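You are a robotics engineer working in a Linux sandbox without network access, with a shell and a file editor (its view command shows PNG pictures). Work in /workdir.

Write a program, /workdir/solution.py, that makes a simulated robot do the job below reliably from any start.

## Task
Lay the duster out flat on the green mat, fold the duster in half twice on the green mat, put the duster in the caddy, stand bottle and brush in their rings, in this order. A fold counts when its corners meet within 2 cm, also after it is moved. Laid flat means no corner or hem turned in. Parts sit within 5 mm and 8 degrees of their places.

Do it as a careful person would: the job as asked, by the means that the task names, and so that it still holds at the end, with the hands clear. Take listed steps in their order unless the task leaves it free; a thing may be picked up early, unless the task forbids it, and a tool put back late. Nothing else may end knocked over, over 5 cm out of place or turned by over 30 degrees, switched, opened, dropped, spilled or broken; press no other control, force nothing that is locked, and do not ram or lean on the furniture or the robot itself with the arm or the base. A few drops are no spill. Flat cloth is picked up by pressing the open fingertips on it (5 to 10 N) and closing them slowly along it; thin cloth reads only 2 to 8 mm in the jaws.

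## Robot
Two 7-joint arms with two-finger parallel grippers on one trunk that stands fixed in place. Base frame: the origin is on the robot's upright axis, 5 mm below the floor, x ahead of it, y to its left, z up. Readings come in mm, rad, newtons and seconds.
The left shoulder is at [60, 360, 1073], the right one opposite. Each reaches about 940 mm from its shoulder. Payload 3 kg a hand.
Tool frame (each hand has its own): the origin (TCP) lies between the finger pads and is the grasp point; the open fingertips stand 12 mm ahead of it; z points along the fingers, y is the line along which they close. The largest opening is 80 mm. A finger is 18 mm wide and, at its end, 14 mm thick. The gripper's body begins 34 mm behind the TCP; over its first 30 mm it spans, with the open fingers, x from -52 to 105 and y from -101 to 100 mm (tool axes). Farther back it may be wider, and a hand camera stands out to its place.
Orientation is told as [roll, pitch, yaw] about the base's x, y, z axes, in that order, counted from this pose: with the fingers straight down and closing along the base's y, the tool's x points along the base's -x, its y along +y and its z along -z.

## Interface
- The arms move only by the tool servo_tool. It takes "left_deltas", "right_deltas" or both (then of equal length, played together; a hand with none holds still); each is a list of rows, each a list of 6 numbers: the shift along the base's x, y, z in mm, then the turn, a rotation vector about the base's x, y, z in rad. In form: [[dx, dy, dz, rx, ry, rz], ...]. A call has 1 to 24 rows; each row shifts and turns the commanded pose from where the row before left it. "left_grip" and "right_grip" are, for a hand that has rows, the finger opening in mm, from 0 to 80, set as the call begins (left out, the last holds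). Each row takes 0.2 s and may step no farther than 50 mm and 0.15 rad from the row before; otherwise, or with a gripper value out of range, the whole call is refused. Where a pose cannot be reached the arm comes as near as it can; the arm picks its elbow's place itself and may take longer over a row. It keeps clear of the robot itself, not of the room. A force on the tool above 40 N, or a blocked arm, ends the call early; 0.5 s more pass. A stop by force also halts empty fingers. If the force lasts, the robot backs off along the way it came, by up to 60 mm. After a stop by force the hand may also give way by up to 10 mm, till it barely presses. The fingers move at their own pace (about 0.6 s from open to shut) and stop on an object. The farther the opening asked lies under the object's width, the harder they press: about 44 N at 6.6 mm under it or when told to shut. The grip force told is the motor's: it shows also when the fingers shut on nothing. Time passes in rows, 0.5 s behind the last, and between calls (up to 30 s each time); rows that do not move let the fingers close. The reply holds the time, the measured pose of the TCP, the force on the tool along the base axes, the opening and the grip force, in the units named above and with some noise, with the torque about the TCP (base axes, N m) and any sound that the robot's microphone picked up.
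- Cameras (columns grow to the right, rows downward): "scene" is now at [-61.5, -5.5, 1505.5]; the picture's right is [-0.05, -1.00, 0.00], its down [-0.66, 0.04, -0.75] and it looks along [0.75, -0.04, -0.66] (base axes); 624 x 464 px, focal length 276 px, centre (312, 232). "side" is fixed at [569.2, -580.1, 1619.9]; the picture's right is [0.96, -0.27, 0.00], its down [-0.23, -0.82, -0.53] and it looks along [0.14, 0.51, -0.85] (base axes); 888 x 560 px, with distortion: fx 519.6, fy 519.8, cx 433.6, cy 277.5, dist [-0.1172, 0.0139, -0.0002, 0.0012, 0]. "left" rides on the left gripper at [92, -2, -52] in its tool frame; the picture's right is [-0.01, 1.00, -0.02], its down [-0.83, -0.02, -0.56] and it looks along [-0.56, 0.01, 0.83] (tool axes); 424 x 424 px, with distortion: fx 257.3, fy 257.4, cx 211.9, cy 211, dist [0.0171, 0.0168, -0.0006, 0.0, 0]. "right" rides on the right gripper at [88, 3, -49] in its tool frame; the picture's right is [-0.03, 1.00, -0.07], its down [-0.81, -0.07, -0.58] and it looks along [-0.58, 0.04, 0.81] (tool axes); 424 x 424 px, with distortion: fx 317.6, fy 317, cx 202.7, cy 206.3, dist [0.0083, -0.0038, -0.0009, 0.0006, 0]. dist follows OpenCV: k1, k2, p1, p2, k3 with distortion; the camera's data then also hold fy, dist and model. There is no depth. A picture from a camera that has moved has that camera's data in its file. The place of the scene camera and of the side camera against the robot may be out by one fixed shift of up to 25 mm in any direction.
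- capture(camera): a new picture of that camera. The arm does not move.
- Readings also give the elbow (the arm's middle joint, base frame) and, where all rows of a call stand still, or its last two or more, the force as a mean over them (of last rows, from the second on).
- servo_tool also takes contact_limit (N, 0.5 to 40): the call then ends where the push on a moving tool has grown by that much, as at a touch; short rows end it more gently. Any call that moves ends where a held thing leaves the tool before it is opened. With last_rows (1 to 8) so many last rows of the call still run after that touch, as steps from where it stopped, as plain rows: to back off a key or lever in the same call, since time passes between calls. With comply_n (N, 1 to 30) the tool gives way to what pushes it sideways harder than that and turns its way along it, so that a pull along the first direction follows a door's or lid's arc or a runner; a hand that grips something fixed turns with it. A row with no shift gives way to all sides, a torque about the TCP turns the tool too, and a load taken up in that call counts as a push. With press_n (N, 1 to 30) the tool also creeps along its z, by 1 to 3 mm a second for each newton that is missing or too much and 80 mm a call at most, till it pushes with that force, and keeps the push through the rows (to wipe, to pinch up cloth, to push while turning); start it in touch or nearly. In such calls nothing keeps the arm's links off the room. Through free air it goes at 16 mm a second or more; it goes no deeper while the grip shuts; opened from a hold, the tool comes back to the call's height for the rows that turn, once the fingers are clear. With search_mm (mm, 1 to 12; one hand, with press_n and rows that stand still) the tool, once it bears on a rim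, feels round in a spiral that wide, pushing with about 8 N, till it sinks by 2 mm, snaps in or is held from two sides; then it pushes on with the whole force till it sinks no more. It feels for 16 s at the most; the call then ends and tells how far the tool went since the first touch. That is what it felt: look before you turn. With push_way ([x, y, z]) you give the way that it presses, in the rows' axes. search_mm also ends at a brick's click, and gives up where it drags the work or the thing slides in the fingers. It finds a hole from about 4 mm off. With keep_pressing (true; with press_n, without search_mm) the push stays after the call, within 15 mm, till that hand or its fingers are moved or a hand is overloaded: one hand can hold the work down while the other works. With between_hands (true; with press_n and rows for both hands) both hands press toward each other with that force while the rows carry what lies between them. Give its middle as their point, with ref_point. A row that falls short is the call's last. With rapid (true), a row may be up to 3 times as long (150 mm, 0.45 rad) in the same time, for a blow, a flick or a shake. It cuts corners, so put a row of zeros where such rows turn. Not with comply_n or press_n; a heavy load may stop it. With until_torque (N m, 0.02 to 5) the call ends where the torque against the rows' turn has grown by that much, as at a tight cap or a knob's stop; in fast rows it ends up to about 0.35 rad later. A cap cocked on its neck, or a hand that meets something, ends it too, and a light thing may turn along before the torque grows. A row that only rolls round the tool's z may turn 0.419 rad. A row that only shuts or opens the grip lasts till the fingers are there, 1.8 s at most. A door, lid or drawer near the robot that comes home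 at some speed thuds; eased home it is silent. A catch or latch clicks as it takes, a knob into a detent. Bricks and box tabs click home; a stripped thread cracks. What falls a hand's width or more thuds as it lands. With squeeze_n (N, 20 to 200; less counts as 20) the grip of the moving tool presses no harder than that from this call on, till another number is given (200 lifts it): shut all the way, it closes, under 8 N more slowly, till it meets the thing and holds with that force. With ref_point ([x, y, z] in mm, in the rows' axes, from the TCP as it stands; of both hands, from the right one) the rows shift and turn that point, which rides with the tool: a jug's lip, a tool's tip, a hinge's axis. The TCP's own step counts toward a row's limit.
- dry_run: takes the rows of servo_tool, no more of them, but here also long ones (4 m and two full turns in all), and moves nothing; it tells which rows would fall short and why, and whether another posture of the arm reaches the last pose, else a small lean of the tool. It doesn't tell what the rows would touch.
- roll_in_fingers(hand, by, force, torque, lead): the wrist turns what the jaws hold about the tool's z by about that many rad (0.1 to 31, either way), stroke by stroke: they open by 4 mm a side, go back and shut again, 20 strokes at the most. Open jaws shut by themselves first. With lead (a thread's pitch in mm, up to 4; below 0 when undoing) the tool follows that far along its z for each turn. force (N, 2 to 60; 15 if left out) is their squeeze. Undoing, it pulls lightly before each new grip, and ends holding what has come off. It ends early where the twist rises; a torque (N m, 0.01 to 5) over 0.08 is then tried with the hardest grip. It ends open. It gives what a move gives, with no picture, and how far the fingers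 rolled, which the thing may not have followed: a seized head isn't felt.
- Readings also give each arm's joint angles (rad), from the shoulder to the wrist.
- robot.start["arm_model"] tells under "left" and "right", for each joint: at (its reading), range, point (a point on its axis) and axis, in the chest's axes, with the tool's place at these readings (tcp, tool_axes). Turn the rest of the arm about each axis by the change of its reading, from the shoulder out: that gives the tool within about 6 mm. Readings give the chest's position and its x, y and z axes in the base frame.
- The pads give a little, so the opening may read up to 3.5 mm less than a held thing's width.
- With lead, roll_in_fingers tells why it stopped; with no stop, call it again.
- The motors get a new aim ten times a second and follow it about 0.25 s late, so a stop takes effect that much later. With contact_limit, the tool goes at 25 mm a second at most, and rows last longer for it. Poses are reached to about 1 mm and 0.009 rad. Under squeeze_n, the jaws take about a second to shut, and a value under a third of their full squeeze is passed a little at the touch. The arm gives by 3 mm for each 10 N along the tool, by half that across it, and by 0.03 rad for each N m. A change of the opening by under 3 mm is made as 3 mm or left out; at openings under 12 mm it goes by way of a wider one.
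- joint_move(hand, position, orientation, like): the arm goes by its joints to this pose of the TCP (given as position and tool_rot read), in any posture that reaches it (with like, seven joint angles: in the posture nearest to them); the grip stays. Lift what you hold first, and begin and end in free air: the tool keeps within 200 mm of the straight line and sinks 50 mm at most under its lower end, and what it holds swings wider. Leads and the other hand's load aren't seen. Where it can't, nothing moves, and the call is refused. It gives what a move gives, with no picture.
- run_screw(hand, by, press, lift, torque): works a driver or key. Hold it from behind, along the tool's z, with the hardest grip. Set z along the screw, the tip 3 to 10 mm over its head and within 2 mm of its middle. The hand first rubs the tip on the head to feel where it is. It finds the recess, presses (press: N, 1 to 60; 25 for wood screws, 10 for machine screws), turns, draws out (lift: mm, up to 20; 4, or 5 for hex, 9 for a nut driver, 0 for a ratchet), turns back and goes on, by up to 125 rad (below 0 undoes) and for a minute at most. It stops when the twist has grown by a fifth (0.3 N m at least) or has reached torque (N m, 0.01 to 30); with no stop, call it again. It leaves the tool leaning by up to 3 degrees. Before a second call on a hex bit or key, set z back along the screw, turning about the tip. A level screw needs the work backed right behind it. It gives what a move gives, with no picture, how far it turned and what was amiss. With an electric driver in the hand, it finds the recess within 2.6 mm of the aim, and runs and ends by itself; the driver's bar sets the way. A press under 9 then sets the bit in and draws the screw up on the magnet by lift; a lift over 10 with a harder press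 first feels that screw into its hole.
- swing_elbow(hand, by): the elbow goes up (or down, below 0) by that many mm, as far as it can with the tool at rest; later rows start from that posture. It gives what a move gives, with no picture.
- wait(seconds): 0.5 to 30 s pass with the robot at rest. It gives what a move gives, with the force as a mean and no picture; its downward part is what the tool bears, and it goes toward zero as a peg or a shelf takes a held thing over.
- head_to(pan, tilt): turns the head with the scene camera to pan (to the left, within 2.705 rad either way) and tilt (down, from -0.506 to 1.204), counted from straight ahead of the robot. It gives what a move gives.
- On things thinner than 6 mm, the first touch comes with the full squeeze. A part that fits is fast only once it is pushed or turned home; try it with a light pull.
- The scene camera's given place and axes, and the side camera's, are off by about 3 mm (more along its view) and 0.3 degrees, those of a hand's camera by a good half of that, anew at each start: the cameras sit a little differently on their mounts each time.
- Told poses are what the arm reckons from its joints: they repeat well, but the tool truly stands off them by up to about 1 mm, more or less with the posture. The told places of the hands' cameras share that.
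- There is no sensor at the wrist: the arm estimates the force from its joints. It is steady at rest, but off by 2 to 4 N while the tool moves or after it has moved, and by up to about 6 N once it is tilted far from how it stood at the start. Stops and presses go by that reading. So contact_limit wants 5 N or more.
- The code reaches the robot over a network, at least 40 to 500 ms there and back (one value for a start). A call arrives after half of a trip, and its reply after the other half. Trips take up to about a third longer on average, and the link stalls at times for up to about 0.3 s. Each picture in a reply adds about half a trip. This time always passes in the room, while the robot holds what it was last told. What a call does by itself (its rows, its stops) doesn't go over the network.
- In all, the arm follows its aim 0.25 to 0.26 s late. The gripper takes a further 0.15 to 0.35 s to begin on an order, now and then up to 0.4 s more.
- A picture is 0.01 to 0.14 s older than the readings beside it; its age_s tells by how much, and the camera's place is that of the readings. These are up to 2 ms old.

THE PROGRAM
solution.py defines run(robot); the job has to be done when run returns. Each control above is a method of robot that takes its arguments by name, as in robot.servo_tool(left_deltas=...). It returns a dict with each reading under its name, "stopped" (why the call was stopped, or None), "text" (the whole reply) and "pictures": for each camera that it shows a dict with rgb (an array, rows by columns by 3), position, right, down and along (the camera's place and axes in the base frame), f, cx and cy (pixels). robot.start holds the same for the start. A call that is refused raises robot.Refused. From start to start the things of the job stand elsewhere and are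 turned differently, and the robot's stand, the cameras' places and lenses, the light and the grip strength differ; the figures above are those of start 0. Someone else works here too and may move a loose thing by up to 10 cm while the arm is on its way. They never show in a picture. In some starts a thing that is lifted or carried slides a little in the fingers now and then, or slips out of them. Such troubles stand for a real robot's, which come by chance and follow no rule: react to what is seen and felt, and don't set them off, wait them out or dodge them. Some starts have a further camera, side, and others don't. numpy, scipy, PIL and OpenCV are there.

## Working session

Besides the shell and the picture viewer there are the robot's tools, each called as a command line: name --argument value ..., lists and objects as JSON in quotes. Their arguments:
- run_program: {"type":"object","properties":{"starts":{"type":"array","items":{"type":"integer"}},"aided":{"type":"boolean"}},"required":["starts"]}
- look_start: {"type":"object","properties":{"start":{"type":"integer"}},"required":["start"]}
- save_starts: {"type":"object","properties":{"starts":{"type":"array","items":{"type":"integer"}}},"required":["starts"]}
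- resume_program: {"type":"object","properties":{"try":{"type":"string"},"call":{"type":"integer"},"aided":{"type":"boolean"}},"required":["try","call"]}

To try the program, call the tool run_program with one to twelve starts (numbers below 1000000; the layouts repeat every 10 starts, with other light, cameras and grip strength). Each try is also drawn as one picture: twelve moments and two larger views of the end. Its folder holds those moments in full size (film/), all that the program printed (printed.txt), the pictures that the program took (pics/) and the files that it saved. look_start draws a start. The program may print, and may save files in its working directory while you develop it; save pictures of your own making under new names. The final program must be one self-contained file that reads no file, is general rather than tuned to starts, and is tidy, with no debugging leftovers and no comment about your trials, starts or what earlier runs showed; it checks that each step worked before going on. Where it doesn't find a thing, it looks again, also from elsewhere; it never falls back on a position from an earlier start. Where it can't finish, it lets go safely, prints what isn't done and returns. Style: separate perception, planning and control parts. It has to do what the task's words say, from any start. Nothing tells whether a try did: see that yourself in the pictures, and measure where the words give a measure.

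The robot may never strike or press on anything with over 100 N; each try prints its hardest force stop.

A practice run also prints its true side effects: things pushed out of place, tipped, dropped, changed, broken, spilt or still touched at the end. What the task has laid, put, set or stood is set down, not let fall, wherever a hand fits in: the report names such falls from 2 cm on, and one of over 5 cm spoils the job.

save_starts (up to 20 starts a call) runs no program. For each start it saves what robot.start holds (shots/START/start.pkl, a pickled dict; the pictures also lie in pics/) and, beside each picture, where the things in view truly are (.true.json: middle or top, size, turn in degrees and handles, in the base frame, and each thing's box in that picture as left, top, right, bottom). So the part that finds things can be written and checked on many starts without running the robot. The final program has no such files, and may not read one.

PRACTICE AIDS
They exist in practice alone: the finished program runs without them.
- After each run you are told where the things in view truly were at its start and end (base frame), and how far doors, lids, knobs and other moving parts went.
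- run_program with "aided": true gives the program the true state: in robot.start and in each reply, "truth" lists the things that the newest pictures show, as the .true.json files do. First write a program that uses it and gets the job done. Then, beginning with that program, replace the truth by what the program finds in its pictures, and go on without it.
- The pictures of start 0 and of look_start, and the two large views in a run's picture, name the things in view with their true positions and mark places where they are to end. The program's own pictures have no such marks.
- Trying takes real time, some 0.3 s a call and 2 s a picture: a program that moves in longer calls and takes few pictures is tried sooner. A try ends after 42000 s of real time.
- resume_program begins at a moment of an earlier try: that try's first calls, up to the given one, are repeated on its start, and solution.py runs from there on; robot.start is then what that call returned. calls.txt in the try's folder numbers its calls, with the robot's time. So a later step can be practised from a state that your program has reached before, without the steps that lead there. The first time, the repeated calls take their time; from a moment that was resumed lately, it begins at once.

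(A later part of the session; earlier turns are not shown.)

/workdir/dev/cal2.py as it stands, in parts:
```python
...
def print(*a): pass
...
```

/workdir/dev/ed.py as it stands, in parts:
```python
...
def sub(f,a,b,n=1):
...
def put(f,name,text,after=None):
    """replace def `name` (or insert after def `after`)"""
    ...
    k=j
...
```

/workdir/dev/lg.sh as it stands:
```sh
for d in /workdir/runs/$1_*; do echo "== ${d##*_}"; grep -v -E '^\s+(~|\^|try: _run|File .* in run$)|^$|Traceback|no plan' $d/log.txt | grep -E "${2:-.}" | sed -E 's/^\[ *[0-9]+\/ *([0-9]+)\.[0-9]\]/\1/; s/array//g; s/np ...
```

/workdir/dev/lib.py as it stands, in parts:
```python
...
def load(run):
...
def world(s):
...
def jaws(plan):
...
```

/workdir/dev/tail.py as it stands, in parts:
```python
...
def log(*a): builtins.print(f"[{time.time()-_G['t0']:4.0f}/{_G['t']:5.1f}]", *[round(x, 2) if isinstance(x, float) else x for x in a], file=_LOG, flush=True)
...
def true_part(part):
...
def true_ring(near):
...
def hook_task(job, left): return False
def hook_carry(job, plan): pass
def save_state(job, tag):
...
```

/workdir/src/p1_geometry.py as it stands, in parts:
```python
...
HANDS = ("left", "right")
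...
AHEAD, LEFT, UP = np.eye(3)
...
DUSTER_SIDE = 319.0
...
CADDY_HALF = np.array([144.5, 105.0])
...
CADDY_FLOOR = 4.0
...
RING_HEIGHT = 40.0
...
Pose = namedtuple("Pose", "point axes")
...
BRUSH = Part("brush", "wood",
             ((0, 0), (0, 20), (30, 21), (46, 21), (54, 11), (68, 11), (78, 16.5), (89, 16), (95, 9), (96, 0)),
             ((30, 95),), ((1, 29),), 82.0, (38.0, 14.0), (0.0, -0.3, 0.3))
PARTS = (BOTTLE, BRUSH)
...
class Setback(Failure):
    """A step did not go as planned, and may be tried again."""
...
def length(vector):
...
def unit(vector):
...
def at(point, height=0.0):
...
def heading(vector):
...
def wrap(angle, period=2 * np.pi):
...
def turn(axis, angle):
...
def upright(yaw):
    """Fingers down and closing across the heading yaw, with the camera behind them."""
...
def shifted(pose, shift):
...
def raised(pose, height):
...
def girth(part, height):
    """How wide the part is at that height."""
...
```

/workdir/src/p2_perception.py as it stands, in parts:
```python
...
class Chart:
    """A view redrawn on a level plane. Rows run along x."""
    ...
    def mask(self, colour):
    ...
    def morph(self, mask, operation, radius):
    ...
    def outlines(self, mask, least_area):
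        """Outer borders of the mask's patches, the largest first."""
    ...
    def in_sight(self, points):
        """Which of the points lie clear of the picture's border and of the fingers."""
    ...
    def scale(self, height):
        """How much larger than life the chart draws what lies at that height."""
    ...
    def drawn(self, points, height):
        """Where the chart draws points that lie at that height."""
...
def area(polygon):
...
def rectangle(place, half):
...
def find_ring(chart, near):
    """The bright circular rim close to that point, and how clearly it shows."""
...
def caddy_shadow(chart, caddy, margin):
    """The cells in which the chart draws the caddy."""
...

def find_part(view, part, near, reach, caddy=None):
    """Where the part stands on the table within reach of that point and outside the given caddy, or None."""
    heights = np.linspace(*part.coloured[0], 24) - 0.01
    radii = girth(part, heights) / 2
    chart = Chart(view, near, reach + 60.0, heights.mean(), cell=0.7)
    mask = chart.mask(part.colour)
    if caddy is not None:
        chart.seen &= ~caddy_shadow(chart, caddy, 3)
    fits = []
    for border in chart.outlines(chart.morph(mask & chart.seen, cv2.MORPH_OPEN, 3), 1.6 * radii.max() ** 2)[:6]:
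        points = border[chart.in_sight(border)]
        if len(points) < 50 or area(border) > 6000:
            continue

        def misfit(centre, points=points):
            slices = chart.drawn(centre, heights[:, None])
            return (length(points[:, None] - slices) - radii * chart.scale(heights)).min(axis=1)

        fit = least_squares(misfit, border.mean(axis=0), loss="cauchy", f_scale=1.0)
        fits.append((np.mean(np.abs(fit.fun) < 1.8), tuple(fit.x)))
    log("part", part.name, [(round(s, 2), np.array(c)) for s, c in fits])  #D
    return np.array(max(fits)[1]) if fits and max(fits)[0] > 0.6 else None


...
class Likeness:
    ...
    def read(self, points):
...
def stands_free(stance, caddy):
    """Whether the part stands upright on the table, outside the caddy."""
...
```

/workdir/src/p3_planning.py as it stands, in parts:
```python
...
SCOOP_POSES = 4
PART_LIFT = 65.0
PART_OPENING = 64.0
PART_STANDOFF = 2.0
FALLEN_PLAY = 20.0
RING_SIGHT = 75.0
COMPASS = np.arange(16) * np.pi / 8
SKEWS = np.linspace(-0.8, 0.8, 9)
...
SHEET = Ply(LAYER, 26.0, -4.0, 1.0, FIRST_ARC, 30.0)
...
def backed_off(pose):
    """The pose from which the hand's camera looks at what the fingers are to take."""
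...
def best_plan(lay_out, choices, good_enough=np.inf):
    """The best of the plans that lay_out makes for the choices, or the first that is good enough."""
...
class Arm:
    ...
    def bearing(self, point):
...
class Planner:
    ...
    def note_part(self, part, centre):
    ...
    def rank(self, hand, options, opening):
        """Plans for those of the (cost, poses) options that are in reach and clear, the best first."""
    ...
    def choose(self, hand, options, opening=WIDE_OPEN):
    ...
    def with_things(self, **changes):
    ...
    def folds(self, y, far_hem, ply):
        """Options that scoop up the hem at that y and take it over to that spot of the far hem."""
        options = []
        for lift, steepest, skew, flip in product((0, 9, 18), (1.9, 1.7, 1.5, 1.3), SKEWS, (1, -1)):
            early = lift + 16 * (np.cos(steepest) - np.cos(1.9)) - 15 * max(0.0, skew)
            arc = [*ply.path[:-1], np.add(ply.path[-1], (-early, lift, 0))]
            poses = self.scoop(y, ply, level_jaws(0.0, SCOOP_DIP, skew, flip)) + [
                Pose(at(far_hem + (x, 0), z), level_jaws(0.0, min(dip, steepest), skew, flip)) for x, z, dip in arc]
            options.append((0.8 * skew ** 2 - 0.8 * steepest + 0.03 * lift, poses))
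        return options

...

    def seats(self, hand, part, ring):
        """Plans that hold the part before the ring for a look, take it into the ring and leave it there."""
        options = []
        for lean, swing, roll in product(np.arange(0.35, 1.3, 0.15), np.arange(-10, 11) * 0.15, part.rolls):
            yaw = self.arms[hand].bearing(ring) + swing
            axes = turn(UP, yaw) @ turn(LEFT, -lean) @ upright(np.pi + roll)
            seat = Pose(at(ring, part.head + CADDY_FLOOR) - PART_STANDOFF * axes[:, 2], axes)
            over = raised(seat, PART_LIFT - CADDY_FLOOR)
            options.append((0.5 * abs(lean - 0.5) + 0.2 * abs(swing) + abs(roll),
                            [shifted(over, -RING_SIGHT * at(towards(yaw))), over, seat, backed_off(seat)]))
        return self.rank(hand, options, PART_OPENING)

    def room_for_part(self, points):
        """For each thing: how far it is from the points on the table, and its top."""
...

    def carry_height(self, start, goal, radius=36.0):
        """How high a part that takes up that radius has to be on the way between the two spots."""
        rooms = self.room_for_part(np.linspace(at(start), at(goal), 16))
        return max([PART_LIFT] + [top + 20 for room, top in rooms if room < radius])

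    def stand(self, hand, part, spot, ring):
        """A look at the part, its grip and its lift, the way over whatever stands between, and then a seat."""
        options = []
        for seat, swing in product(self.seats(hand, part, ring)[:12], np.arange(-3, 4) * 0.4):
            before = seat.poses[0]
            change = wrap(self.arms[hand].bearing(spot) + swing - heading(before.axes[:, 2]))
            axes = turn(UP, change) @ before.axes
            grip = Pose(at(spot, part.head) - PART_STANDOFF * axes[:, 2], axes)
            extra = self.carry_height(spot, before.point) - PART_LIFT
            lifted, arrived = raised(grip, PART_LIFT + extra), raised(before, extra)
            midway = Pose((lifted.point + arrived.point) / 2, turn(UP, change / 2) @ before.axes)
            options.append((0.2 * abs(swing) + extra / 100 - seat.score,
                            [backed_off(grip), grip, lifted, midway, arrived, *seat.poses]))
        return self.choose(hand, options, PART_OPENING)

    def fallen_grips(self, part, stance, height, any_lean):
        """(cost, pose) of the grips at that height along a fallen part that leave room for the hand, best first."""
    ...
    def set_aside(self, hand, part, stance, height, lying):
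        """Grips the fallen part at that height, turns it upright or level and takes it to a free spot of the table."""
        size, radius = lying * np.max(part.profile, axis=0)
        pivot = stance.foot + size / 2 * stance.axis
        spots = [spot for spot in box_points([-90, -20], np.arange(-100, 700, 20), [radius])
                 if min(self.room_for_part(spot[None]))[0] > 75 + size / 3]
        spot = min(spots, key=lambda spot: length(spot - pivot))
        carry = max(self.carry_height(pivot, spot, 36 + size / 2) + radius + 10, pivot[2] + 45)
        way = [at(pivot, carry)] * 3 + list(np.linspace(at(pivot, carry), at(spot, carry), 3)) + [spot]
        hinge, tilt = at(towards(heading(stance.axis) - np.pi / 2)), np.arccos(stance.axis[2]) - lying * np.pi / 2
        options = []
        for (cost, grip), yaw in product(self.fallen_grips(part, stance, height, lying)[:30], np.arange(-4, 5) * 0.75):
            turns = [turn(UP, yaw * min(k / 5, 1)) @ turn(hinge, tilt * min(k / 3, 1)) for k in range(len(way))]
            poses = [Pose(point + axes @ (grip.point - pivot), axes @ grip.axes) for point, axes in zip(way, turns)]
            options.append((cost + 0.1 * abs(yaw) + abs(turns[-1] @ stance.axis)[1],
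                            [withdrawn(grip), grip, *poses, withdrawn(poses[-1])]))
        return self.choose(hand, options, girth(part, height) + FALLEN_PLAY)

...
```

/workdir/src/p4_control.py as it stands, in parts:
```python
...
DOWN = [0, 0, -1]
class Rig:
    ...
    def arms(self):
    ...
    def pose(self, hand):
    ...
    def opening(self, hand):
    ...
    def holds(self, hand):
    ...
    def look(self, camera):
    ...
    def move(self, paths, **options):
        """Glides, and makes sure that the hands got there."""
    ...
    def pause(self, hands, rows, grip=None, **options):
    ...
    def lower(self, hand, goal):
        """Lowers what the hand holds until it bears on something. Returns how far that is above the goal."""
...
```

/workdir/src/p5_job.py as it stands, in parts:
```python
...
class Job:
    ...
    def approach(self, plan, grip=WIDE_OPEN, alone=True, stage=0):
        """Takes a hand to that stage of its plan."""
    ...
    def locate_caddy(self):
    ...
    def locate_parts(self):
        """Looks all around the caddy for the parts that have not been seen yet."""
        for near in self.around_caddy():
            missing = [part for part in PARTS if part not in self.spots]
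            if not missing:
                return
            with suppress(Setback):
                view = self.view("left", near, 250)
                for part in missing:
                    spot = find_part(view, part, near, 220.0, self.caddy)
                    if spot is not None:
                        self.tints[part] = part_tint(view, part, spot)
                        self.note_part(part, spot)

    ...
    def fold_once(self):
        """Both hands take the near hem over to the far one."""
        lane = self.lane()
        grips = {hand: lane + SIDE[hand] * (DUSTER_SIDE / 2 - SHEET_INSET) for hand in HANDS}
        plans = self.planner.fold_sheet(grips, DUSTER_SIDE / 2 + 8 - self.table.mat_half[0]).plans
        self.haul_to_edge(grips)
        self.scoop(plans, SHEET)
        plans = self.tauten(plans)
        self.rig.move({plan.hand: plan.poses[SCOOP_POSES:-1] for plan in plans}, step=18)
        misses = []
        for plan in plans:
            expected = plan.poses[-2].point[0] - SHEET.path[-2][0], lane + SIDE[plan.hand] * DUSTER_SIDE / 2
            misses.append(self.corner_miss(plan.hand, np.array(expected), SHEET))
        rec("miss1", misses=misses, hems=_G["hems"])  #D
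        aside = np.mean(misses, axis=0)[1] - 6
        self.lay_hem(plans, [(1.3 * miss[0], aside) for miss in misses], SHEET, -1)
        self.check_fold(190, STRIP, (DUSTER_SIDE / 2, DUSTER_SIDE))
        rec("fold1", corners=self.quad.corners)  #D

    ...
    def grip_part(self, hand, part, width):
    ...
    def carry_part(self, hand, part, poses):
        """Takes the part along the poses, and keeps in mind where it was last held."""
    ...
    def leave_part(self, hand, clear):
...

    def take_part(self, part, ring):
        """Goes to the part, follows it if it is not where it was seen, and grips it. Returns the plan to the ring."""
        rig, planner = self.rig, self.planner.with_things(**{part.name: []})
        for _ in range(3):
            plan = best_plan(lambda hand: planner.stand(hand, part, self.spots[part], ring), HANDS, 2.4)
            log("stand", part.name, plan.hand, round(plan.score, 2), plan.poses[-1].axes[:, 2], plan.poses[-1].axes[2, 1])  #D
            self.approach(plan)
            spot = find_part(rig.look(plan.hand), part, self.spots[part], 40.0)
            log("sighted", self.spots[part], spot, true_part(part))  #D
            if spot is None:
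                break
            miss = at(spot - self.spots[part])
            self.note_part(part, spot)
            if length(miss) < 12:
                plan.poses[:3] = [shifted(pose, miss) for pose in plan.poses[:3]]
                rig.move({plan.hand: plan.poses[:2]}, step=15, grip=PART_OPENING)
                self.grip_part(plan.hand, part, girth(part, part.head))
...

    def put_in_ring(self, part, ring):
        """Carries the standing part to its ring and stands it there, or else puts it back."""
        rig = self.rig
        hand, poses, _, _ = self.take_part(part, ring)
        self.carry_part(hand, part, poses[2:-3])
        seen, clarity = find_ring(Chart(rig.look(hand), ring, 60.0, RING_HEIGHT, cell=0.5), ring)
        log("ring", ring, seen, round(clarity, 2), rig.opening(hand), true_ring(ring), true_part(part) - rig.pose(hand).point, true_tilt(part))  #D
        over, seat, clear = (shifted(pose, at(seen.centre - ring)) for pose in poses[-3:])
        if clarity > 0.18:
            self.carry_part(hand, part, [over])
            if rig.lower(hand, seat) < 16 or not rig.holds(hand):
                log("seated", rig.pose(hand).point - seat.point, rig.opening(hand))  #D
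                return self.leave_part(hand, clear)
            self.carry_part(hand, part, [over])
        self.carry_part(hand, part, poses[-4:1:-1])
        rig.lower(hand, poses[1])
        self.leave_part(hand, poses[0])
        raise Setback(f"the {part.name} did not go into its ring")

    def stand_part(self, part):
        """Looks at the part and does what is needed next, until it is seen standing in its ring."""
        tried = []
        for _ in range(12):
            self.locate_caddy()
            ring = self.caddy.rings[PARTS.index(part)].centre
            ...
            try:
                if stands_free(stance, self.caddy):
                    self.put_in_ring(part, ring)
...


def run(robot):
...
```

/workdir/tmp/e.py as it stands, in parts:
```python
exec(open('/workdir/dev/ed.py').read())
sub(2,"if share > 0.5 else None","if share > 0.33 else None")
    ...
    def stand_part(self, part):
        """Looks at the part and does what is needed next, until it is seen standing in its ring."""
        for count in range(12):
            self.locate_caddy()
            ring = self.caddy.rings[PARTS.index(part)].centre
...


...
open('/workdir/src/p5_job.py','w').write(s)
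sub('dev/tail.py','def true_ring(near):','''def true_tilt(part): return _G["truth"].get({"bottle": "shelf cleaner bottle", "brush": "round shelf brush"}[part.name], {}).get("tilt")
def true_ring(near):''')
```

run_program --starts '[80,92,99,84,96,82]' --aided true

```text
start 80: the program ran to its end; ended at 274 s after 129 calls; force stops 1, the hardest at 48 N; side effects: none; picture: runs/045_start80/film.png
truly, at the start (base frame, mm): duster middle [757.0, -393.0, 763.0], its own corners [[747.0, -414.0, 747.0], [868.0, -434.0, 748.0], [732.0, -291.0, 749.0], [609.0, -460.0, 749.0]], 36% lying open; green mat top [772.0, -140.0, 745.0], turned -85.0 degrees; caddy top [666.0, 158.0, 749.0], turned -84.0 degrees; caddy middle [706.0, 162.0, 765.0], turned -84.0 degrees; shelf cleaner bottle middle [794.0, 369.0, 816.0], turned -98.0 degrees; round shelf brush middle [667.0, 312.0, 793.0], turned -75.0 degrees
truly, at the end (base frame, mm): duster middle [691.0, -189.0, 753.0], its own corners [[777.0, -338.0, 769.0], [788.0, -327.0, 748.0], [741.0, -20.0, 753.0], [743.0, -31.0, 763.0]], 52% lying open; green mat top [772.0, -140.0, 745.0], turned -85.0 degrees; caddy top [666.0, 158.0, 749.0], turned -84.0 degrees; caddy middle [706.0, 162.0, 765.0], turned -84.0 degrees; shelf cleaner bottle middle [794.0, 369.0, 816.0], turned -98.0 degrees; round shelf brush middle [667.0, 312.0, 793.0], turned -75.0 degrees
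truly, parts that move: ceiling light switch turns from -7 (shut) to 7 (open) degrees: 7 at the start, 7 to 7 on the way, 7 at the end; shelf light switch turns from -7 (shut) to 7 (open) degrees: 7 at the start, 7 to 7 on the way, 7 at the end
Not done, as enough: fold it twice, put it in the caddy, stand the bottle in its ring, stand the brush in its ring.

start 92: the program ran to its end; ended at 223 s after 106 calls; force stops 0; side effects: none; picture: runs/045_start92/film.png
truly, at the start (base frame, mm): duster middle [795.0, -375.0, 764.0], its own corners [[777.0, -391.0, 747.0], [872.0, -480.0, 748.0], [825.0, -267.0, 749.0], [646.0, -338.0, 750.0]], 34% lying open; green mat top [766.0, -156.0, 745.0], turned -94.0 degrees; caddy top [714.0, 167.0, 749.0], turned -95.0 degrees; caddy middle [754.0, 163.0, 765.0], turned -95.0 degrees; shelf cleaner bottle middle [860.0, 314.0, 816.0], turned -81.0 degrees; round shelf brush middle [728.0, 339.0, 793.0], turned -88.0 degrees
truly, at the end (base frame, mm): duster middle [683.0, -183.0, 753.0], its own corners [[741.0, -343.0, 770.0], [744.0, -341.0, 748.0], [770.0, -31.0, 753.0], [771.0, -39.0, 764.0]], 50% lying open; green mat top [766.0, -156.0, 745.0], turned -94.0 degrees; caddy top [714.0, 167.0, 749.0], turned -95.0 degrees; caddy middle [754.0, 163.0, 765.0], turned -95.0 degrees; shelf cleaner bottle middle [860.0, 314.0, 816.0], turned -81.0 degrees; round shelf brush middle [728.0, 339.0, 793.0], turned -88.0 degrees; shelf light switch middle [598.0, -751.0, 1148.0], turned to 7.0 degrees (shut -7.0, open 7.0); ceiling light switch middle [625.0, -753.0, 1148.0], turned to 7.0 degrees (shut -7.0, open 7.0)
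truly, parts that move: shelf light switch turns from -7 (shut) to 7 (open) degrees: 7 at the start, 7 to 7 on the way, 7 at the end; ceiling light switch turns from -7 (shut) to 7 (open) degrees: 7 at the start, 7 to 7 on the way, 7 at the end
Not done, as enough: fold it twice, put it in the caddy, stand the bottle in its ring, stand the brush in its ring.

start 99: the program ran to its end; ended at 260 s after 114 calls; force stops 0; side effects: none; picture: runs/045_start99/film.png
truly, at the start (base frame, mm): duster middle [689.0, -484.0, 767.0], its own corners [[679.0, -502.0, 752.0], [801.0, -534.0, 752.0], [644.0, -389.0, 752.0], [542.0, -527.0, 754.0]], 34% lying open; green mat top [719.0, -251.0, 749.0], turned -100.0 degrees; caddy top [740.0, 66.0, 753.0], turned -107.0 degrees; caddy middle [778.0, 54.0, 769.0], turned -107.0 degrees; shelf cleaner bottle middle [866.0, 224.0, 820.0], turned -104.0 degrees; round shelf brush middle [769.0, 231.0, 797.0], turned -86.0 degrees
truly, at the end (base frame, mm): duster middle [616.0, -266.0, 758.0], its own corners [[670.0, -427.0, 780.0], [663.0, -428.0, 752.0], [699.0, -116.0, 764.0], [709.0, -124.0, 772.0]], 49% lying open; green mat top [719.0, -251.0, 749.0], turned -100.0 degrees; caddy top [740.0, 66.0, 753.0], turned -107.0 degrees; caddy middle [778.0, 54.0, 769.0], turned -107.0 degrees; shelf cleaner bottle middle [866.0, 224.0, 820.0], turned -104.0 degrees; round shelf brush middle [769.0, 231.0, 797.0], turned -86.0 degrees
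Not done, as enough: fold it twice, put it in the caddy, stand the bottle in its ring, stand the brush in its ring.

start 84: the program ran to its end; ended at 256 s after 122 calls; force stops 0; side effects: none; picture: runs/045_start84/film.png
truly, at the start (base frame, mm): duster middle [687.0, -403.0, 756.0], its own corners [[671.0, -418.0, 742.0], [751.0, -511.0, 742.0], [724.0, -240.0, 744.0], [542.0, -360.0, 743.0]], 42% lying open; green mat top [748.0, -194.0, 739.0], turned -96.0 degrees; caddy top [718.0, 86.0, 743.0], turned -72.0 degrees; caddy middle [756.0, 99.0, 759.0], turned -72.0 degrees; shelf cleaner bottle middle [854.0, 301.0, 810.0], turned -112.0 degrees; round shelf brush middle [746.0, 310.0, 787.0], turned -135.0 degrees
truly, at the end (base frame, mm): duster middle [653.0, -225.0, 747.0], its own corners [[712.0, -387.0, 762.0], [711.0, -382.0, 742.0], [735.0, -70.0, 744.0], [739.0, -76.0, 754.0]], 50% lying open; green mat top [748.0, -194.0, 739.0], turned -96.0 degrees; caddy top [718.0, 86.0, 743.0], turned -72.0 degrees; caddy middle [756.0, 99.0, 759.0], turned -72.0 degrees; shelf cleaner bottle middle [854.0, 301.0, 810.0], turned -112.0 degrees; round shelf brush middle [746.0, 310.0, 787.0], turned -135.0 degrees; shelf light switch middle [558.0, -782.0, 1142.0], turned to 7.0 degrees (shut -7.0, open 7.0); ceiling light switch middle [584.0, -785.0, 1142.0], turned to 7.0 degrees (shut -7.0, open 7.0)
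truly, parts that move: shelf light switch turns from -7 (shut) to 7 (open) degrees: 7 at the start, 7 to 7 on the way, 7 at the end; ceiling light switch turns from -7 (shut) to 7 (open) degrees: 7 at the start, 7 to 7 on the way, 7 at the end
Not done, as enough: fold it twice, put it in the caddy, stand the bottle in its ring, stand the brush in its ring.

start 96: the program ran to its end; ended at 412 s after 183 calls; force stops 0; side effects: none; picture: runs/045_start96/film.png
truly, at the start (base frame, mm): duster middle [766.0, -407.0, 751.0], its own corners [[746.0, -419.0, 734.0], [843.0, -494.0, 734.0], [769.0, -278.0, 735.0], [604.0, -402.0, 736.0]], 34% lying open; green mat top [775.0, -153.0, 731.0], turned -90.0 degrees; caddy top [710.0, 172.0, 735.0], turned -90.0 degrees; caddy middle [750.0, 172.0, 751.0], turned -90.0 degrees; shelf cleaner bottle middle [845.0, 346.0, 802.0], turned -115.0 degrees; round shelf brush middle [703.0, 339.0, 779.0], turned -67.0 degrees
truly, at the end (base frame, mm): duster middle [685.0, -191.0, 739.0], its own corners [[768.0, -345.0, 750.0], [753.0, -344.0, 734.0], [755.0, -32.0, 737.0], [758.0, -35.0, 748.0]], 49% lying open; green mat top [775.0, -153.0, 731.0], turned -90.0 degrees; caddy top [710.0, 172.0, 735.0], turned -90.0 degrees; caddy middle [750.0, 172.0, 751.0], turned -90.0 degrees; shelf cleaner bottle middle [845.0, 346.0, 802.0], turned -115.0 degrees; round shelf brush middle [703.0, 339.0, 779.0], turned -67.0 degrees; shelf light switch middle [650.0, -759.0, 1134.0], turned to 7.0 degrees (shut -7.0, open 7.0)
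truly, parts that move: shelf light switch turns from -7 (shut) to 7 (open) degrees: 7 at the start, 7 to 7 on the way, 7 at the end; ceiling light switch turns from -7 (shut) to 7 (open) degrees: 7 at the start, 7 to 7 on the way, 7 at the end
Not done, as enough: fold it twice, put it in the caddy, stand the bottle in its ring, stand the brush in its ring.

start 82: the program ran to its end; ended at 289 s after 136 calls; force stops 0; side effects: none; picture: runs/045_start82/film.png
truly, at the start (base frame, mm): duster middle [795.0, -375.0, 764.0], its own corners [[777.0, -391.0, 747.0], [872.0, -480.0, 748.0], [825.0, -267.0, 749.0], [646.0, -338.0, 750.0]], 34% lying open; green mat top [766.0, -156.0, 745.0], turned -94.0 degrees; caddy top [714.0, 167.0, 749.0], turned -95.0 degrees; caddy middle [754.0, 163.0, 765.0], turned -95.0 degrees; shelf cleaner bottle middle [860.0, 314.0, 816.0], turned -81.0 degrees; round shelf brush middle [728.0, 339.0, 793.0], turned -88.0 degrees; ceiling light switch middle [625.0, -753.0, 1148.0], turned to 7.0 degrees (shut -7.0, open 7.0)
truly, at the end (base frame, mm): duster middle [674.0, -175.0, 753.0], its own corners [[741.0, -330.0, 770.0], [742.0, -329.0, 748.0], [753.0, -20.0, 752.0], [754.0, -23.0, 762.0]], 49% lying open; green mat top [766.0, -156.0, 745.0], turned -94.0 degrees; caddy top [714.0, 167.0, 749.0], turned -95.0 degrees; caddy middle [754.0, 163.0, 765.0], turned -95.0 degrees; shelf cleaner bottle middle [860.0, 314.0, 816.0], turned -81.0 degrees; round shelf brush middle [728.0, 339.0, 793.0], turned -88.0 degrees; ceiling light switch middle [625.0, -753.0, 1148.0], turned to 7.0 degrees (shut -7.0, open 7.0)
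truly, parts that move: ceiling light switch turns from -7 (shut) to 7 (open) degrees: 7 at the start, 7 to 7 on the way, 7 at the end; shelf light switch turns from -7 (shut) to 7 (open) degrees: 7 at the start, 7 to 7 on the way, 7 at the end
Not done, as enough: fold it twice, put it in the caddy, stand the bottle in its ring, stand the brush in its ring.
```

```bash
cd /workdir && sh dev/lg.sh 045 'VARIANT|ARC' | sed -E 's/^[0-9]+ //; s/\.0//g' | tr '\n' ' ' | sed 's/==/\n/g'; echo; python dev/reg1.py 045
```

```text
 start80 VARIANT 18 ARC 0 -305 [[-21,2],[-27,8]] ARC 1 -270 [[-21,2],[-27,8]] ARC 2 -207 [[-21,2],[-27,8]] ARC 3 -140 [[-21,2],[-27,8]] ARC 4 -74 [[-21,2],[-27,9]] 
 start82 VARIANT 18 ARC 0 -304 [[-16,3],[-22,9]] ARC 1 -271 [[-16,3],[-22,9]] ARC 2 -207 [[-16,3],[-22,9]] ARC 3 -140 [[-16,3],[-22,9]] ARC 4 -74 [[-16,3],[-22,9]] 
 start84 VARIANT 18 ARC 0 -306 [[-22,3],[-22,6]] ARC 1 -271 [[-22,3],[-22,6]] ARC 2 -209 [[-22,3],[-22,6]] ARC 3 -142 [[-22,3],[-22,6]] ARC 4 -76 [[-22,3],[-22,6]] 
 start92 VARIANT 6 ARC 0 -304 [[-22,3],[-17,9]] ARC 1 -270 [[-22,3],[-17,9]] ARC 2 -208 [[-22,3],[-17,9]] ARC 3 -141 [[-22,3],[-17,9]] ARC 4 -74 [[-22,3],[-17,9]] 
 start96 VARIANT 6 ARC 0 -303 [[-28,2],[-22,6]] ARC 1 -269 [[-28,2],[-22,6]] ARC 2 -208 [[-28,2],[-22,6]] ARC 3 -141 [[-28,2],[-22,6]] ARC 4 -75 [[-28,2],[-22,6]] 
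 start99 VARIANT 6 ARC 0 -306 [[-30,3],[-36,17]] ARC 1 -273 [[-30,3],[-35,17]] ARC 2 -210 [[-30,3],[-35,17]] ARC 3 -142 [[-30,3],[-35,17]] ARC 4 -76 [[-30,3],[-35,17]] 
start hand dip skew z hem miss seeerr farmove held(xyz) t-x gap gapz far-tcp
99 0 1.9 -0.2 26 -23 -6 10 6 -5 -22 18 23 7 28 11
84 0 1.9 -0.2 27 -25 -3 5 6 -4 -26 10 23 2 20 15
92 0 1.9 -0.2 26 -28 -3 6 11 -3 -24 14 22 -3 22 14
82 0 1.9 -0.2 28 -25 0 5 7 -2 -25 7 20 -1 22 14
96 0 1.9 0.4 29 -29 -12 4 6 -3 -23 21 34 15 16 13
80 0 1.9 0.4 29 -28 -8 0 15 -4 -28 9 18 -12 21 15
99 1 1.3 0.0 27 -22 -16 3 -8 -5 26 19 33 11 8 30
80 1 1.5 -0.0 27 -26 -14 0 0 4 21 16 30 1 10 29
96 1 1.5 -0.0 28 -26 -8 3 1 -3 31 14 29 3 11 25
82 1 1.5 -0.0 27 -24 -7 3 1 1 29 13 27 1 10 25
84 1 1.3 -0.0 28 -24 -5 4 -4 -1 27 16 26 5 10 26
92 1 1.5 0.0 27 -22 2 6 9 1 29 9 29 2 11 18
```

```bash
cd /workdir && cat > dev/f1opts.py <<'E'
exec(open('/workdir/dev/lib.py').read())
for s in map(int,sys.argv[1:]):
    P,C,parts,F=world(s); lane=min(DUSTER_SIDE/2+16-210,rectangle(C,CADDY_HALF)[:,1].min()-DUSTER_SIDE/2-25)
    y=lane-(DUSTER_SIDE/2-35); o=P.folds(y,np.array([-12.5,y]),SHEET); R=P.rank('right',[(0,p) for _,p in o],30); G={}
    for p in R:
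        a=jaws(p).split(); z=round(p.poses[-1].point[2]); n=p.poses[-1].axes[:,1]*np.sign(p.poses[-1].axes[0,1]); d=np.arctan2(np.hypot(*n[:2]),n[2])
        if z<30 and abs(float(a[1][2:]))<.5: G.setdefault(a[2][3]+a[1][2:],[]).append(f"{d:.1f}:{p.score:.1f}")
    print(s,' '.join(f"{k}[{' '.join(sorted(v))}]" for k,v in sorted(G.items())),flush=True)
E
OMP_NUM_THREADS=1 python dev/f1opts.py 0 5 6 2 & OMP_NUM_THREADS=1 python dev/f1opts.py 7 3 1; wait; python dev/reg1.py 036 037 038 039 | awk 'NR==1 || $2==0'
```

```text
7 L+0.2[1.3:0.8 1.5:0.8 1.7:0.8 1.9:0.8] L+0.4[1.3:1.3 1.5:1.3 1.7:1.3 1.9:1.3] R-0.2[1.3:1.0 1.5:1.0 1.7:1.0 1.9:1.0] R-0.4[1.3:1.3 1.5:1.3 1.7:1.3 1.9:1.3]
0 L+0.2[1.3:1.0 1.5:1.0 1.7:1.0 1.9:1.0] L+0.4[1.3:1.3 1.5:1.3 1.7:1.3 1.9:1.3] R-0.2[1.3:0.9 1.5:0.9 1.7:0.9 1.9:0.9] R-0.4[1.3:1.3 1.5:1.3 1.7:1.3 1.9:1.3]
3 L+0.0[1.3:0.9 1.5:1.0 1.7:1.0 1.9:1.0] L+0.2[1.3:1.1 1.5:1.1 1.7:1.1 1.9:1.1] L+0.4[1.3:1.0 1.5:1.0 1.7:1.0 1.9:1.0]
5 L+0.2[1.3:1.0 1.5:1.0 1.7:1.0 1.9:1.0] L+0.4[1.3:1.3 1.5:1.3 1.7:1.3 1.9:1.3] R-0.2[1.3:0.8 1.5:0.8 1.7:0.8 1.9:0.8] R-0.4[1.3:1.3 1.5:1.3 1.7:1.3 1.9:1.3]
1 L+0.4[1.3:1.0 1.5:1.0 1.7:1.0 1.9:1.0] L-0.2[1.3:0.6 1.5:0.6 1.7:0.6 1.9:0.6] R-0.2[1.3:1.2 1.5:1.2 1.7:1.2 1.9:1.2] R-0.4[1.3:1.3 1.5:1.3 1.7:1.3 1.9:0.7]
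6 L+0.4[1.3:1.2 1.5:1.2 1.7:1.2 1.9:1.2] R-0.2[1.3:1.2 1.5:1.2 1.7:1.2 1.9:1.2] R-0.4[1.3:1.3 1.5:1.3 1.7:1.3 1.9:1.3]
2 L+0.4[1.3:0.9 1.5:0.9 1.7:0.9 1.9:0.9] R-0.2[1.3:1.3 1.5:1.3 1.7:1.3 1.9:1.3] R-0.4[1.3:1.3 1.5:1.3 1.7:1.3 1.9:1.3]
start hand dip skew z hem miss seeerr farmove held(xyz) t-x gap gapz far-tcp
61 0 1.9 -0.2 28 -27 -11 3 2 -0 -21 20 26 1 17 23
72 0 1.9 -0.2 28 -22 -9 2 0 0 -14 11 21 0 8 21
62 0 1.9 -0.2 28 -28 -7 2 1 -5 -22 13 24 0 17 23
61 0 1.9 -0.2 28 -25 -4 4 2 -1 -20 13 25 5 16 17
66 0 1.9 -0.2 28 -25 -3 6 3 -2 -24 12 23 3 21 17
79 0 1.9 -0.2 26 -25 -3 8 9 -5 -22 16 22 -0 19 14
69 0 1.9 -0.2 28 -25 -2 2 0 -0 -22 12 24 2 7 22
68 0 1.9 -0.2 28 -26 -2 3 3 -1 -19 15 25 2 18 21
68 0 1.9 -0.2 28 -21 -0 6 12 -7 -24 8 23 -4 20 15
64 0 1.9 -0.2 29 -25 1 5 8 -4 -24 11 19 -7 23 18
64 0 1.9 -0.2 28 -21 8 8 10 -0 -24 1 6 -14 21 10
63 0 1.9 0.2 30 -24 -10 2 5 -7 -24 14 23 -3 16 20
63 0 1.9 0.2 29 -24 -2 2 2 -1 -25 10 24 -2 15 23
67 0 1.9 0.4 29 -23 -5 -0 6 -4 -24 11 20 -11 17 25
65 0 1.9 0.4 28 -26 -4 -5 5 1 -21 4 17 -16 11 29
67 0 1.9 0.4 29 -25 -3 3 11 -5 -26 10 21 -4 18 14
65 0 1.9 0.4 28 -25 2 -1 7 -0 -19 9 22 -0 10 15
```

```bash
cd /workdir && cat > tmp/r.py <<'E'
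import numpy as np,subprocess
A=[]
for r,x in(('036',-25),('037',-21),('038',-18),('039',-18),('042',-18),('044',-20),('045',-19)):
    subprocess.run(['python','dev/reg1.py',r],capture_output=True); D=np.load('tmp/f1.npy')
    if r=='036' or not np.array_equal(D,last): last=D.copy(); D[:,13]+=-19-x; A.append(D)
D=np.vstack(A)
for name,m in(('r-.2',(D[:,1]==0)&(D[:,3]<0)),('r+.2',(D[:,1]==0)&(abs(D[:,3]-.2)<.1)),('r+.4',(D[:,1]==0)&(D[:,3]>.3)),('l',D[:,1]==1),('l1.3',(D[:,1]==1)&(D[:,2]<1.4)&(D[:,4]<35)),('l1.5',(D[:,1]==1)&(abs(D[:,2]-1.5)<.1)),('l1.7+',(D[:,1]==1)&(D[:,2]>1.6))):
    d=D[m]; X=np.c_[np.ones(len(d)),d[:,6]+6]; b=np.linalg.lstsq(X,d[:,13],rcond=None)[0]; print(name,len(d),'mean %.1f sd %.1f'%(d[:,13].mean(),d[:,13].std()),b.round(2),'res %.1f'%(d[:,13]-X@b).std())
E
python tmp/r.py
```

```text
r-.2 26 mean 2.5 sd 5.4 [ 3.94 -0.52] res 4.8
r+.2 4 mean 1.1 sd 2.1 [1.93 0.31] res 1.7
r+.4 12 mean 1.7 sd 10.3 [ 1.78 -1.02] res 9.0
l 42 mean 3.8 sd 4.8 [ 3.97 -0.22] res 4.7
l1.3 14 mean 6.5 sd 5.5 [ 6.78 -0.39] res 5.0
l1.5 13 mean 4.2 sd 3.9 [4.24 0.08] res 3.9
l1.7+ 11 mean 0.4 sd 2.8 [ 0.63 -0.11] res 2.8
```

```bash
cd /workdir && grep -A14 'DROPPED brush' runs/044_start95/log.txt | cut -c1-170 | sed -E 's/ +/ /g'; python - <<'E'
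exec(open('/workdir/dev/lib.py').read())
V,T=load('044_start95'); v=[v for v in V if 905<v.info['t']<912][-1]
ch=Chart(v,(-42,418),100.,62,cell=.7); m=np.uint8(ch.mask('wood'))*255
cv2.imwrite('/workdir/tmp/m.png',np.hstack([v.picture['rgb'][...,::-1],cv2.resize(np.uint8(ch.rgb[::-1,::-1,::-1]),(424,424)),cv2.resize(np.dstack([m]*3)[::-1,::-1],(424,424))]))
E
```

```text
[1073/885.0] DROPPED brush [-24.8 396.5]
[1081/896.9] caddy [ 31.5 300.6] 0.17
[1091/905.6] stance brush [-42. 420.1 86. ] [ 0. -0. 1.] 0.67
[1091/905.6] TRUE part [-24.8 396.5] [-42.4 418.9 46.8] 0 [-0.6 2.5 5.3]
[1093/905.6] stand brush left 1.32 [ 0.8 0.2 -0.6] 0.24
[1097/911.9] part brush []
[1097/911.9] sighted [-43.2 421.6] None [-42.4 418.9 46.8]
[1097/911.9] SETBACK the brush is not where it was seen
[1107/927.4] caddy [ 31.6 299.9] 0.17
[1118/940.1] stance brush [-43.8 421.5 79.7] [-0. 0. 1.] 0.68
[1118/940.1] TRUE part [-43.2 421.6] [-42.4 418.9 46.8] 0 [-1. 1.8 -1.1]
[1119/940.1] stand brush left 1.29 [ 0.8 0.2 -0.6] 0.24
[1125/950.6] posture left [ 1.5 1.3 -1.3 2.3 -0.6 -0.6 -1. ] [ 0.7 0.4 -0.4 2.1 -2.3 0.4 -0.1] [-0.7 -1.5 -1. ] False
[1129/956.0] part brush []
[1129/956.0] sighted [-43.3 420.5] None [-42.4 418.9 46.8]
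```

View /workdir/tmp/m.png

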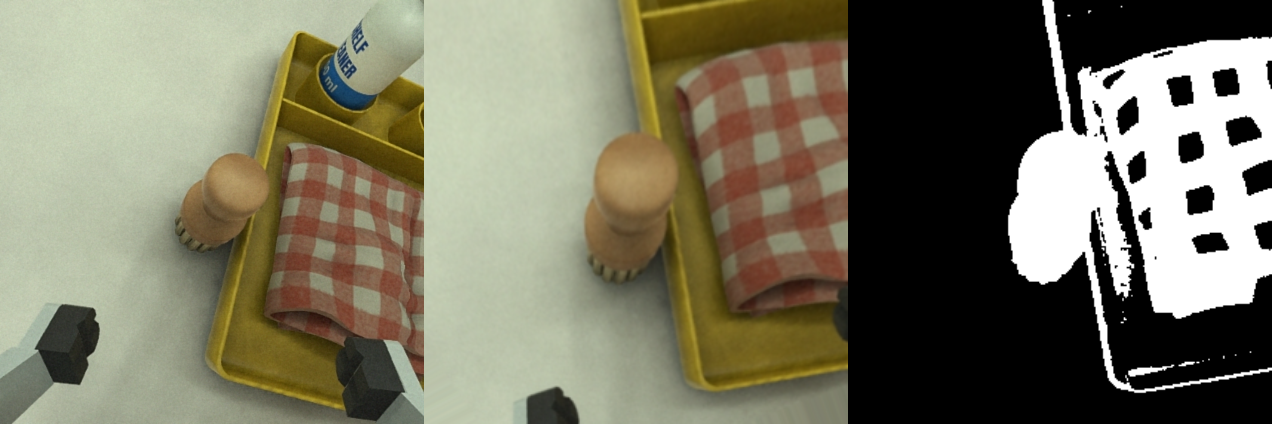

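```bash
cd /workdir && python - <<'E'
exec(open('/workdir/dev/ed.py').read())
sub(3,"early = lift + 16 * (np.cos(steepest) - np.cos(1.9)) - 15 * max(0.0, skew)","early = lift + 23 * (np.cos(steepest) - np.cos(1.9)) - 18 * max(0.0, skew)")
sub(3,"0.8 * skew ** 2 - 0.8 * steepest","3.5 * skew ** 2 - 0.8 * steepest")
sub(5,"(1.3 * miss[0], aside)","(1.5 * miss[0], aside)")
sub(3,"PART_LIFT = 65.0","PART_LIFT = 58.0")
sub(3,"RING_SIGHT = 75.0\n","")
put(2,'find_part','''
def find_part(view, part, near, reach, caddy=None):
    """Where the part stands on the table within reach of that point and outside the given caddy, or None."""
    heights = np.linspace(*part.coloured[0], 24) - 0.01
    radii = girth(part, heights) / 2
    chart = Chart(view, near, reach + 70.0, heights.mean(), cell=0.7)

    def misfit(centre, points):
        return (cdist(points, chart.drawn(centre, heights[:, None])) - radii * chart.scale(heights)).min(axis=1)

    chart.seen &= misfit(near, chart.grid.reshape(-1, 2)).reshape(chart.seen.shape) < reach
    if caddy is not None:
        chart.seen &= ~caddy_shadow(chart, caddy, 3)
    fits = []
    for border in chart.outlines(chart.morph(chart.mask(part.colour), cv2.MORPH_OPEN, 3), 1.6 * radii.max() ** 2)[:6]:
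        points = border[chart.in_sight(border)]
        if len(points) >= 50 and area(border) < 6000:
            fit = least_squares(misfit, border.mean(axis=0), loss="cauchy", args=(points,))
            fits.append((np.mean(np.abs(fit.fun) < 1.8), tuple(fit.x)))
    log("part", part.name, [(round(s, 2), np.array(c)) for s, c in fits])  #D
    return np.array(max(fits)[1]) if fits and max(fits)[0] > 0.6 else None
''')
put(3,'seats','''
    def seats(self, hand, part, ring):
        """Plans that hold the part over the ring, take it down into the ring and leave it there."""
        options = []
        for lean, swing, roll in product(np.arange(0.35, 1.3, 0.15), np.arange(-10, 11) * 0.15, part.rolls):
            axes = turn(UP, self.arms[hand].bearing(ring) + swing) @ turn(LEFT, -lean) @ upright(np.pi + roll)
            seat = Pose(at(ring, part.head + CADDY_FLOOR) - PART_STANDOFF * axes[:, 2], axes)
            options.append((0.5 * abs(lean - 0.5) + 0.2 * abs(swing) + abs(roll),
                            [raised(seat, PART_LIFT - CADDY_FLOOR), seat, backed_off(seat)]))
        return self.rank(hand, options, PART_OPENING)
''')
put(3,'carry_height','''
    def carry_height(self, spots, radius=36.0):
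        """How high a part that takes up that radius has to be on its way along the spots."""
        way = np.linspace([at(spot) for spot in spots[:-1]], [at(spot) for spot in spots[1:]], 16).reshape(-1, 3)
        return max([PART_LIFT] + [top + 20 for room, top in self.room_for_part(way) if room < radius])
''')
put(3,'stand','''
    def stand(self, hand, part, spot, ring):
        """A look at the part, its grip and its lift, a low way past whatever stands between, and then a seat."""
        options = []
        for seat, swing, detour in product(self.seats(hand, part, ring)[:12], np.arange(-3, 4) * 0.4, (0, 45, 90)):
            over = seat.poses[0]
            change = wrap(self.arms[hand].bearing(spot) + swing - heading(over.axes[:, 2]))
            via = 0.3 * spot + 0.7 * ring - detour * unit(over.axes[:2, 2])
            spots = [spot, (spot + via) / 2, via, (via + ring) / 2, ring]
            turns = [turn(UP, share * change) @ over.axes for share in (1, 0.5, 0, 0, 0)]
            way = [Pose(at(point, part.head) - PART_STANDOFF * axes[:, 2], axes) for point, axes in zip(spots, turns)]
            lift = self.carry_height(spots)
            options.append((0.2 * abs(swing) + detour / 250 + (lift - PART_LIFT) / 100 - seat.score,
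                            [backed_off(way[0]), way[0], *(raised(pose, lift) for pose in way), *seat.poses]))
        return self.choose(hand, options, PART_OPENING)
''')
sub(3,"self.carry_height(pivot, spot, 36 + size / 2) + radius + 10, pivot[2] + 45)","self.carry_height([pivot, spot], 36 + size / 2) + radius + 15, pivot[2] + 40)")
sub(3,"cost + 0.1 * abs(yaw) + abs(turns[-1] @ stance.axis)[1],","cost + 0.1 * abs(yaw) + lying * (1 + turns[-1][0] @ stance.axis),")
put(5,'take_part','''
    def sight_ring(self, plan, ring):
        """How far from its known place the hand sees the ring, from where the plan ends."""
        self.approach(plan, stage=-1)
        seen, clarity = find_ring(Chart(self.rig.look(plan.hand), ring, 60.0, RING_HEIGHT, cell=0.5), ring)
        log("ring", ring - true_ring(ring), seen.centre - true_ring(ring), seen.radius, round(clarity, 2))  #D
        if clarity < 0.18:
            raise Setback("the ring is not where it was seen")
        return at(seen.centre - ring)

    def sight_part(self, plan, part):
        """How far from its known place the hand sees the standing part, from where the plan begins."""
        self.approach(plan)
        spot = find_part(self.rig.look(plan.hand), part, self.spots[part], 14.0)
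        log("sighted", self.spots[part] - true_part(part)[:2], spot is not None and spot - true_part(part)[:2])  #D
        if spot is None or length(spot - self.spots[part]) > 14:
            raise Setback(f"the {part.name} is not where it was seen")
        return at(spot - self.spots[part])
''')
put(5,'put_in_ring','''
    def put_in_ring(self, part, ring):
        """Carries the standing part to its ring and stands it there, or else puts it back."""
        rig, planner = self.rig, self.planner.with_things(**{part.name: []})
        plan = best_plan(lambda hand: planner.stand(hand, part, self.spots[part], ring), HANDS, 2.2)
        log("stand", part.name, plan.hand, round(plan.score, 2), plan.poses[-1].axes[:, 2], plan.poses[4].point - at(ring, part.head))  #D
        hand, ring_miss, part_miss = plan.hand, self.sight_ring(plan, ring), self.sight_part(plan, part)
        ring_miss = ring_miss + hook_offset()  #D
        before, grip, *way = (shifted(pose, part_miss) for pose in plan.poses[:3])
        *onward, seat, clear = (shifted(pose, ring_miss) for pose in plan.poses[3:])
        rig.move({hand: [before, grip]}, step=15, grip=PART_OPENING)
        self.grip_part(hand, part, girth(part, part.head))
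        self.carry_part(hand, part, way + onward)
        if rig.insert(hand, seat) or not rig.holds(hand):
            log("seated", rig.pose(hand).point - seat.point, rig.opening(hand))  #D
            return self.leave_part(hand, clear)
        self.carry_part(hand, part, (way + onward)[::-1])
        rig.lower(hand, grip)
        self.leave_part(hand, before)
        raise Setback(f"the {part.name} did not go into its ring")
''')
put(4,'x','''
    def insert(self, hand, goal):
        """Lowers what the hand holds into a hole, feeling for it from its rim. Returns whether it went in."""
        if self.lower(hand, goal) > 22 and self.holds(hand):
            self.pause([hand], 2, press_n=8, push_way=DOWN, search_mm=7)
            log("searched", self.pose(hand).point - goal.point, self.reading["text"][-300:])  #D
            self.lower(hand, raised(self.pose(hand), goal.point[2] - self.pose(hand).point[2]))
        return self.pose(hand).point[2] - goal.point[2] < 22
''',after='lower')
sub(5,"        for _ in range(12):\n            self.locate_caddy()","        for count in range(12):\n            self.locate_caddy()")
sub(5,"if stands_free(stance, self.caddy):","if stands_free(stance, self.caddy) and count % 4 < 3:")
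sub('dev/tail.py',"def hook_carry(job, plan): pass","def hook_offset(): return 0")
E
cat > tmp/t.py <<'E'
import sys; sys.argv.append('-v')
exec(open('/workdir/dev/lib.py').read())
V,T=load('044_start95'); v=[v for v in V if 905<v.info['t']<912][-1]; print(find_part(v,BRUSH,np.array([-43.2,421.6]),14.)); del V
for s in range(10):
    P,C,parts,F=world(s); o=[]
    for k,part in enumerate(PARTS):
        t=time.time(); Q=P.with_things(**{part.name:[]}); ring=C.rings[k].centre
        p=best_plan(lambda h:Q.stand(h,part,parts[part],ring),HANDS,2.2); P.note_part(part,ring)
        o.append(f"{p.hand[0]} {p.score:.1f} lean{np.arccos(-p.poses[-1].axes[2,2]):.1f} via{(p.poses[4].point-at(.3*parts[part]+.7*ring,part.head)).round()} {time.time()-t:.0f}s")
    print(s,*o,flush=True)
E
python tmp/t.py
```

```text
    part brush [(0.51, array([-38.61, 420.39]))]
None
0 l 2.8 lean0.4 via[-1.  0. 60.] 2s l 2.4 lean0.5 via[-40. -22.  60.] 2s
1 l 2.7 lean0.4 via[-1.  0. 60.] 1s l 2.3 lean0.5 via[-31. -34.  60.] 2s
2 l 2.9 lean0.5 via[-1.  0. 60.] 1s l 2.4 lean0.5 via[-40. -22.  60.] 2s
3 l 2.8 lean0.4 via[-1.  0. 60.] 1s r 2.3 lean0.8 via[-30. -35.  59.] 2s
4 l 2.8 lean0.4 via[-1.  0. 60.] 1s l 2.1 lean1.0 via[-72. -57.  59.] 2s
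5 l 2.8 lean0.4 via[-1.  0. 60.] 1s l 1.2 lean1.1 via[-45. -11.  59.] 2s
6 l 2.8 lean0.4 via[-1.  0. 60.] 1s l 2.4 lean0.5 via[-41. -20.  60.] 2s
7 l 2.8 lean0.4 via[-1.  0. 60.] 1s l 2.4 lean0.5 via[-40. -23.  60.] 2s
8 l 2.8 lean0.4 via[-1.  0. 60.] 1s l 2.6 lean0.5 via[-1. -0. 60.] 2s
9 l 2.9 lean0.5 via[-1.  0. 60.] 1s l 2.3 lean1.0 via[-46.  -8.  59.] 2s
```

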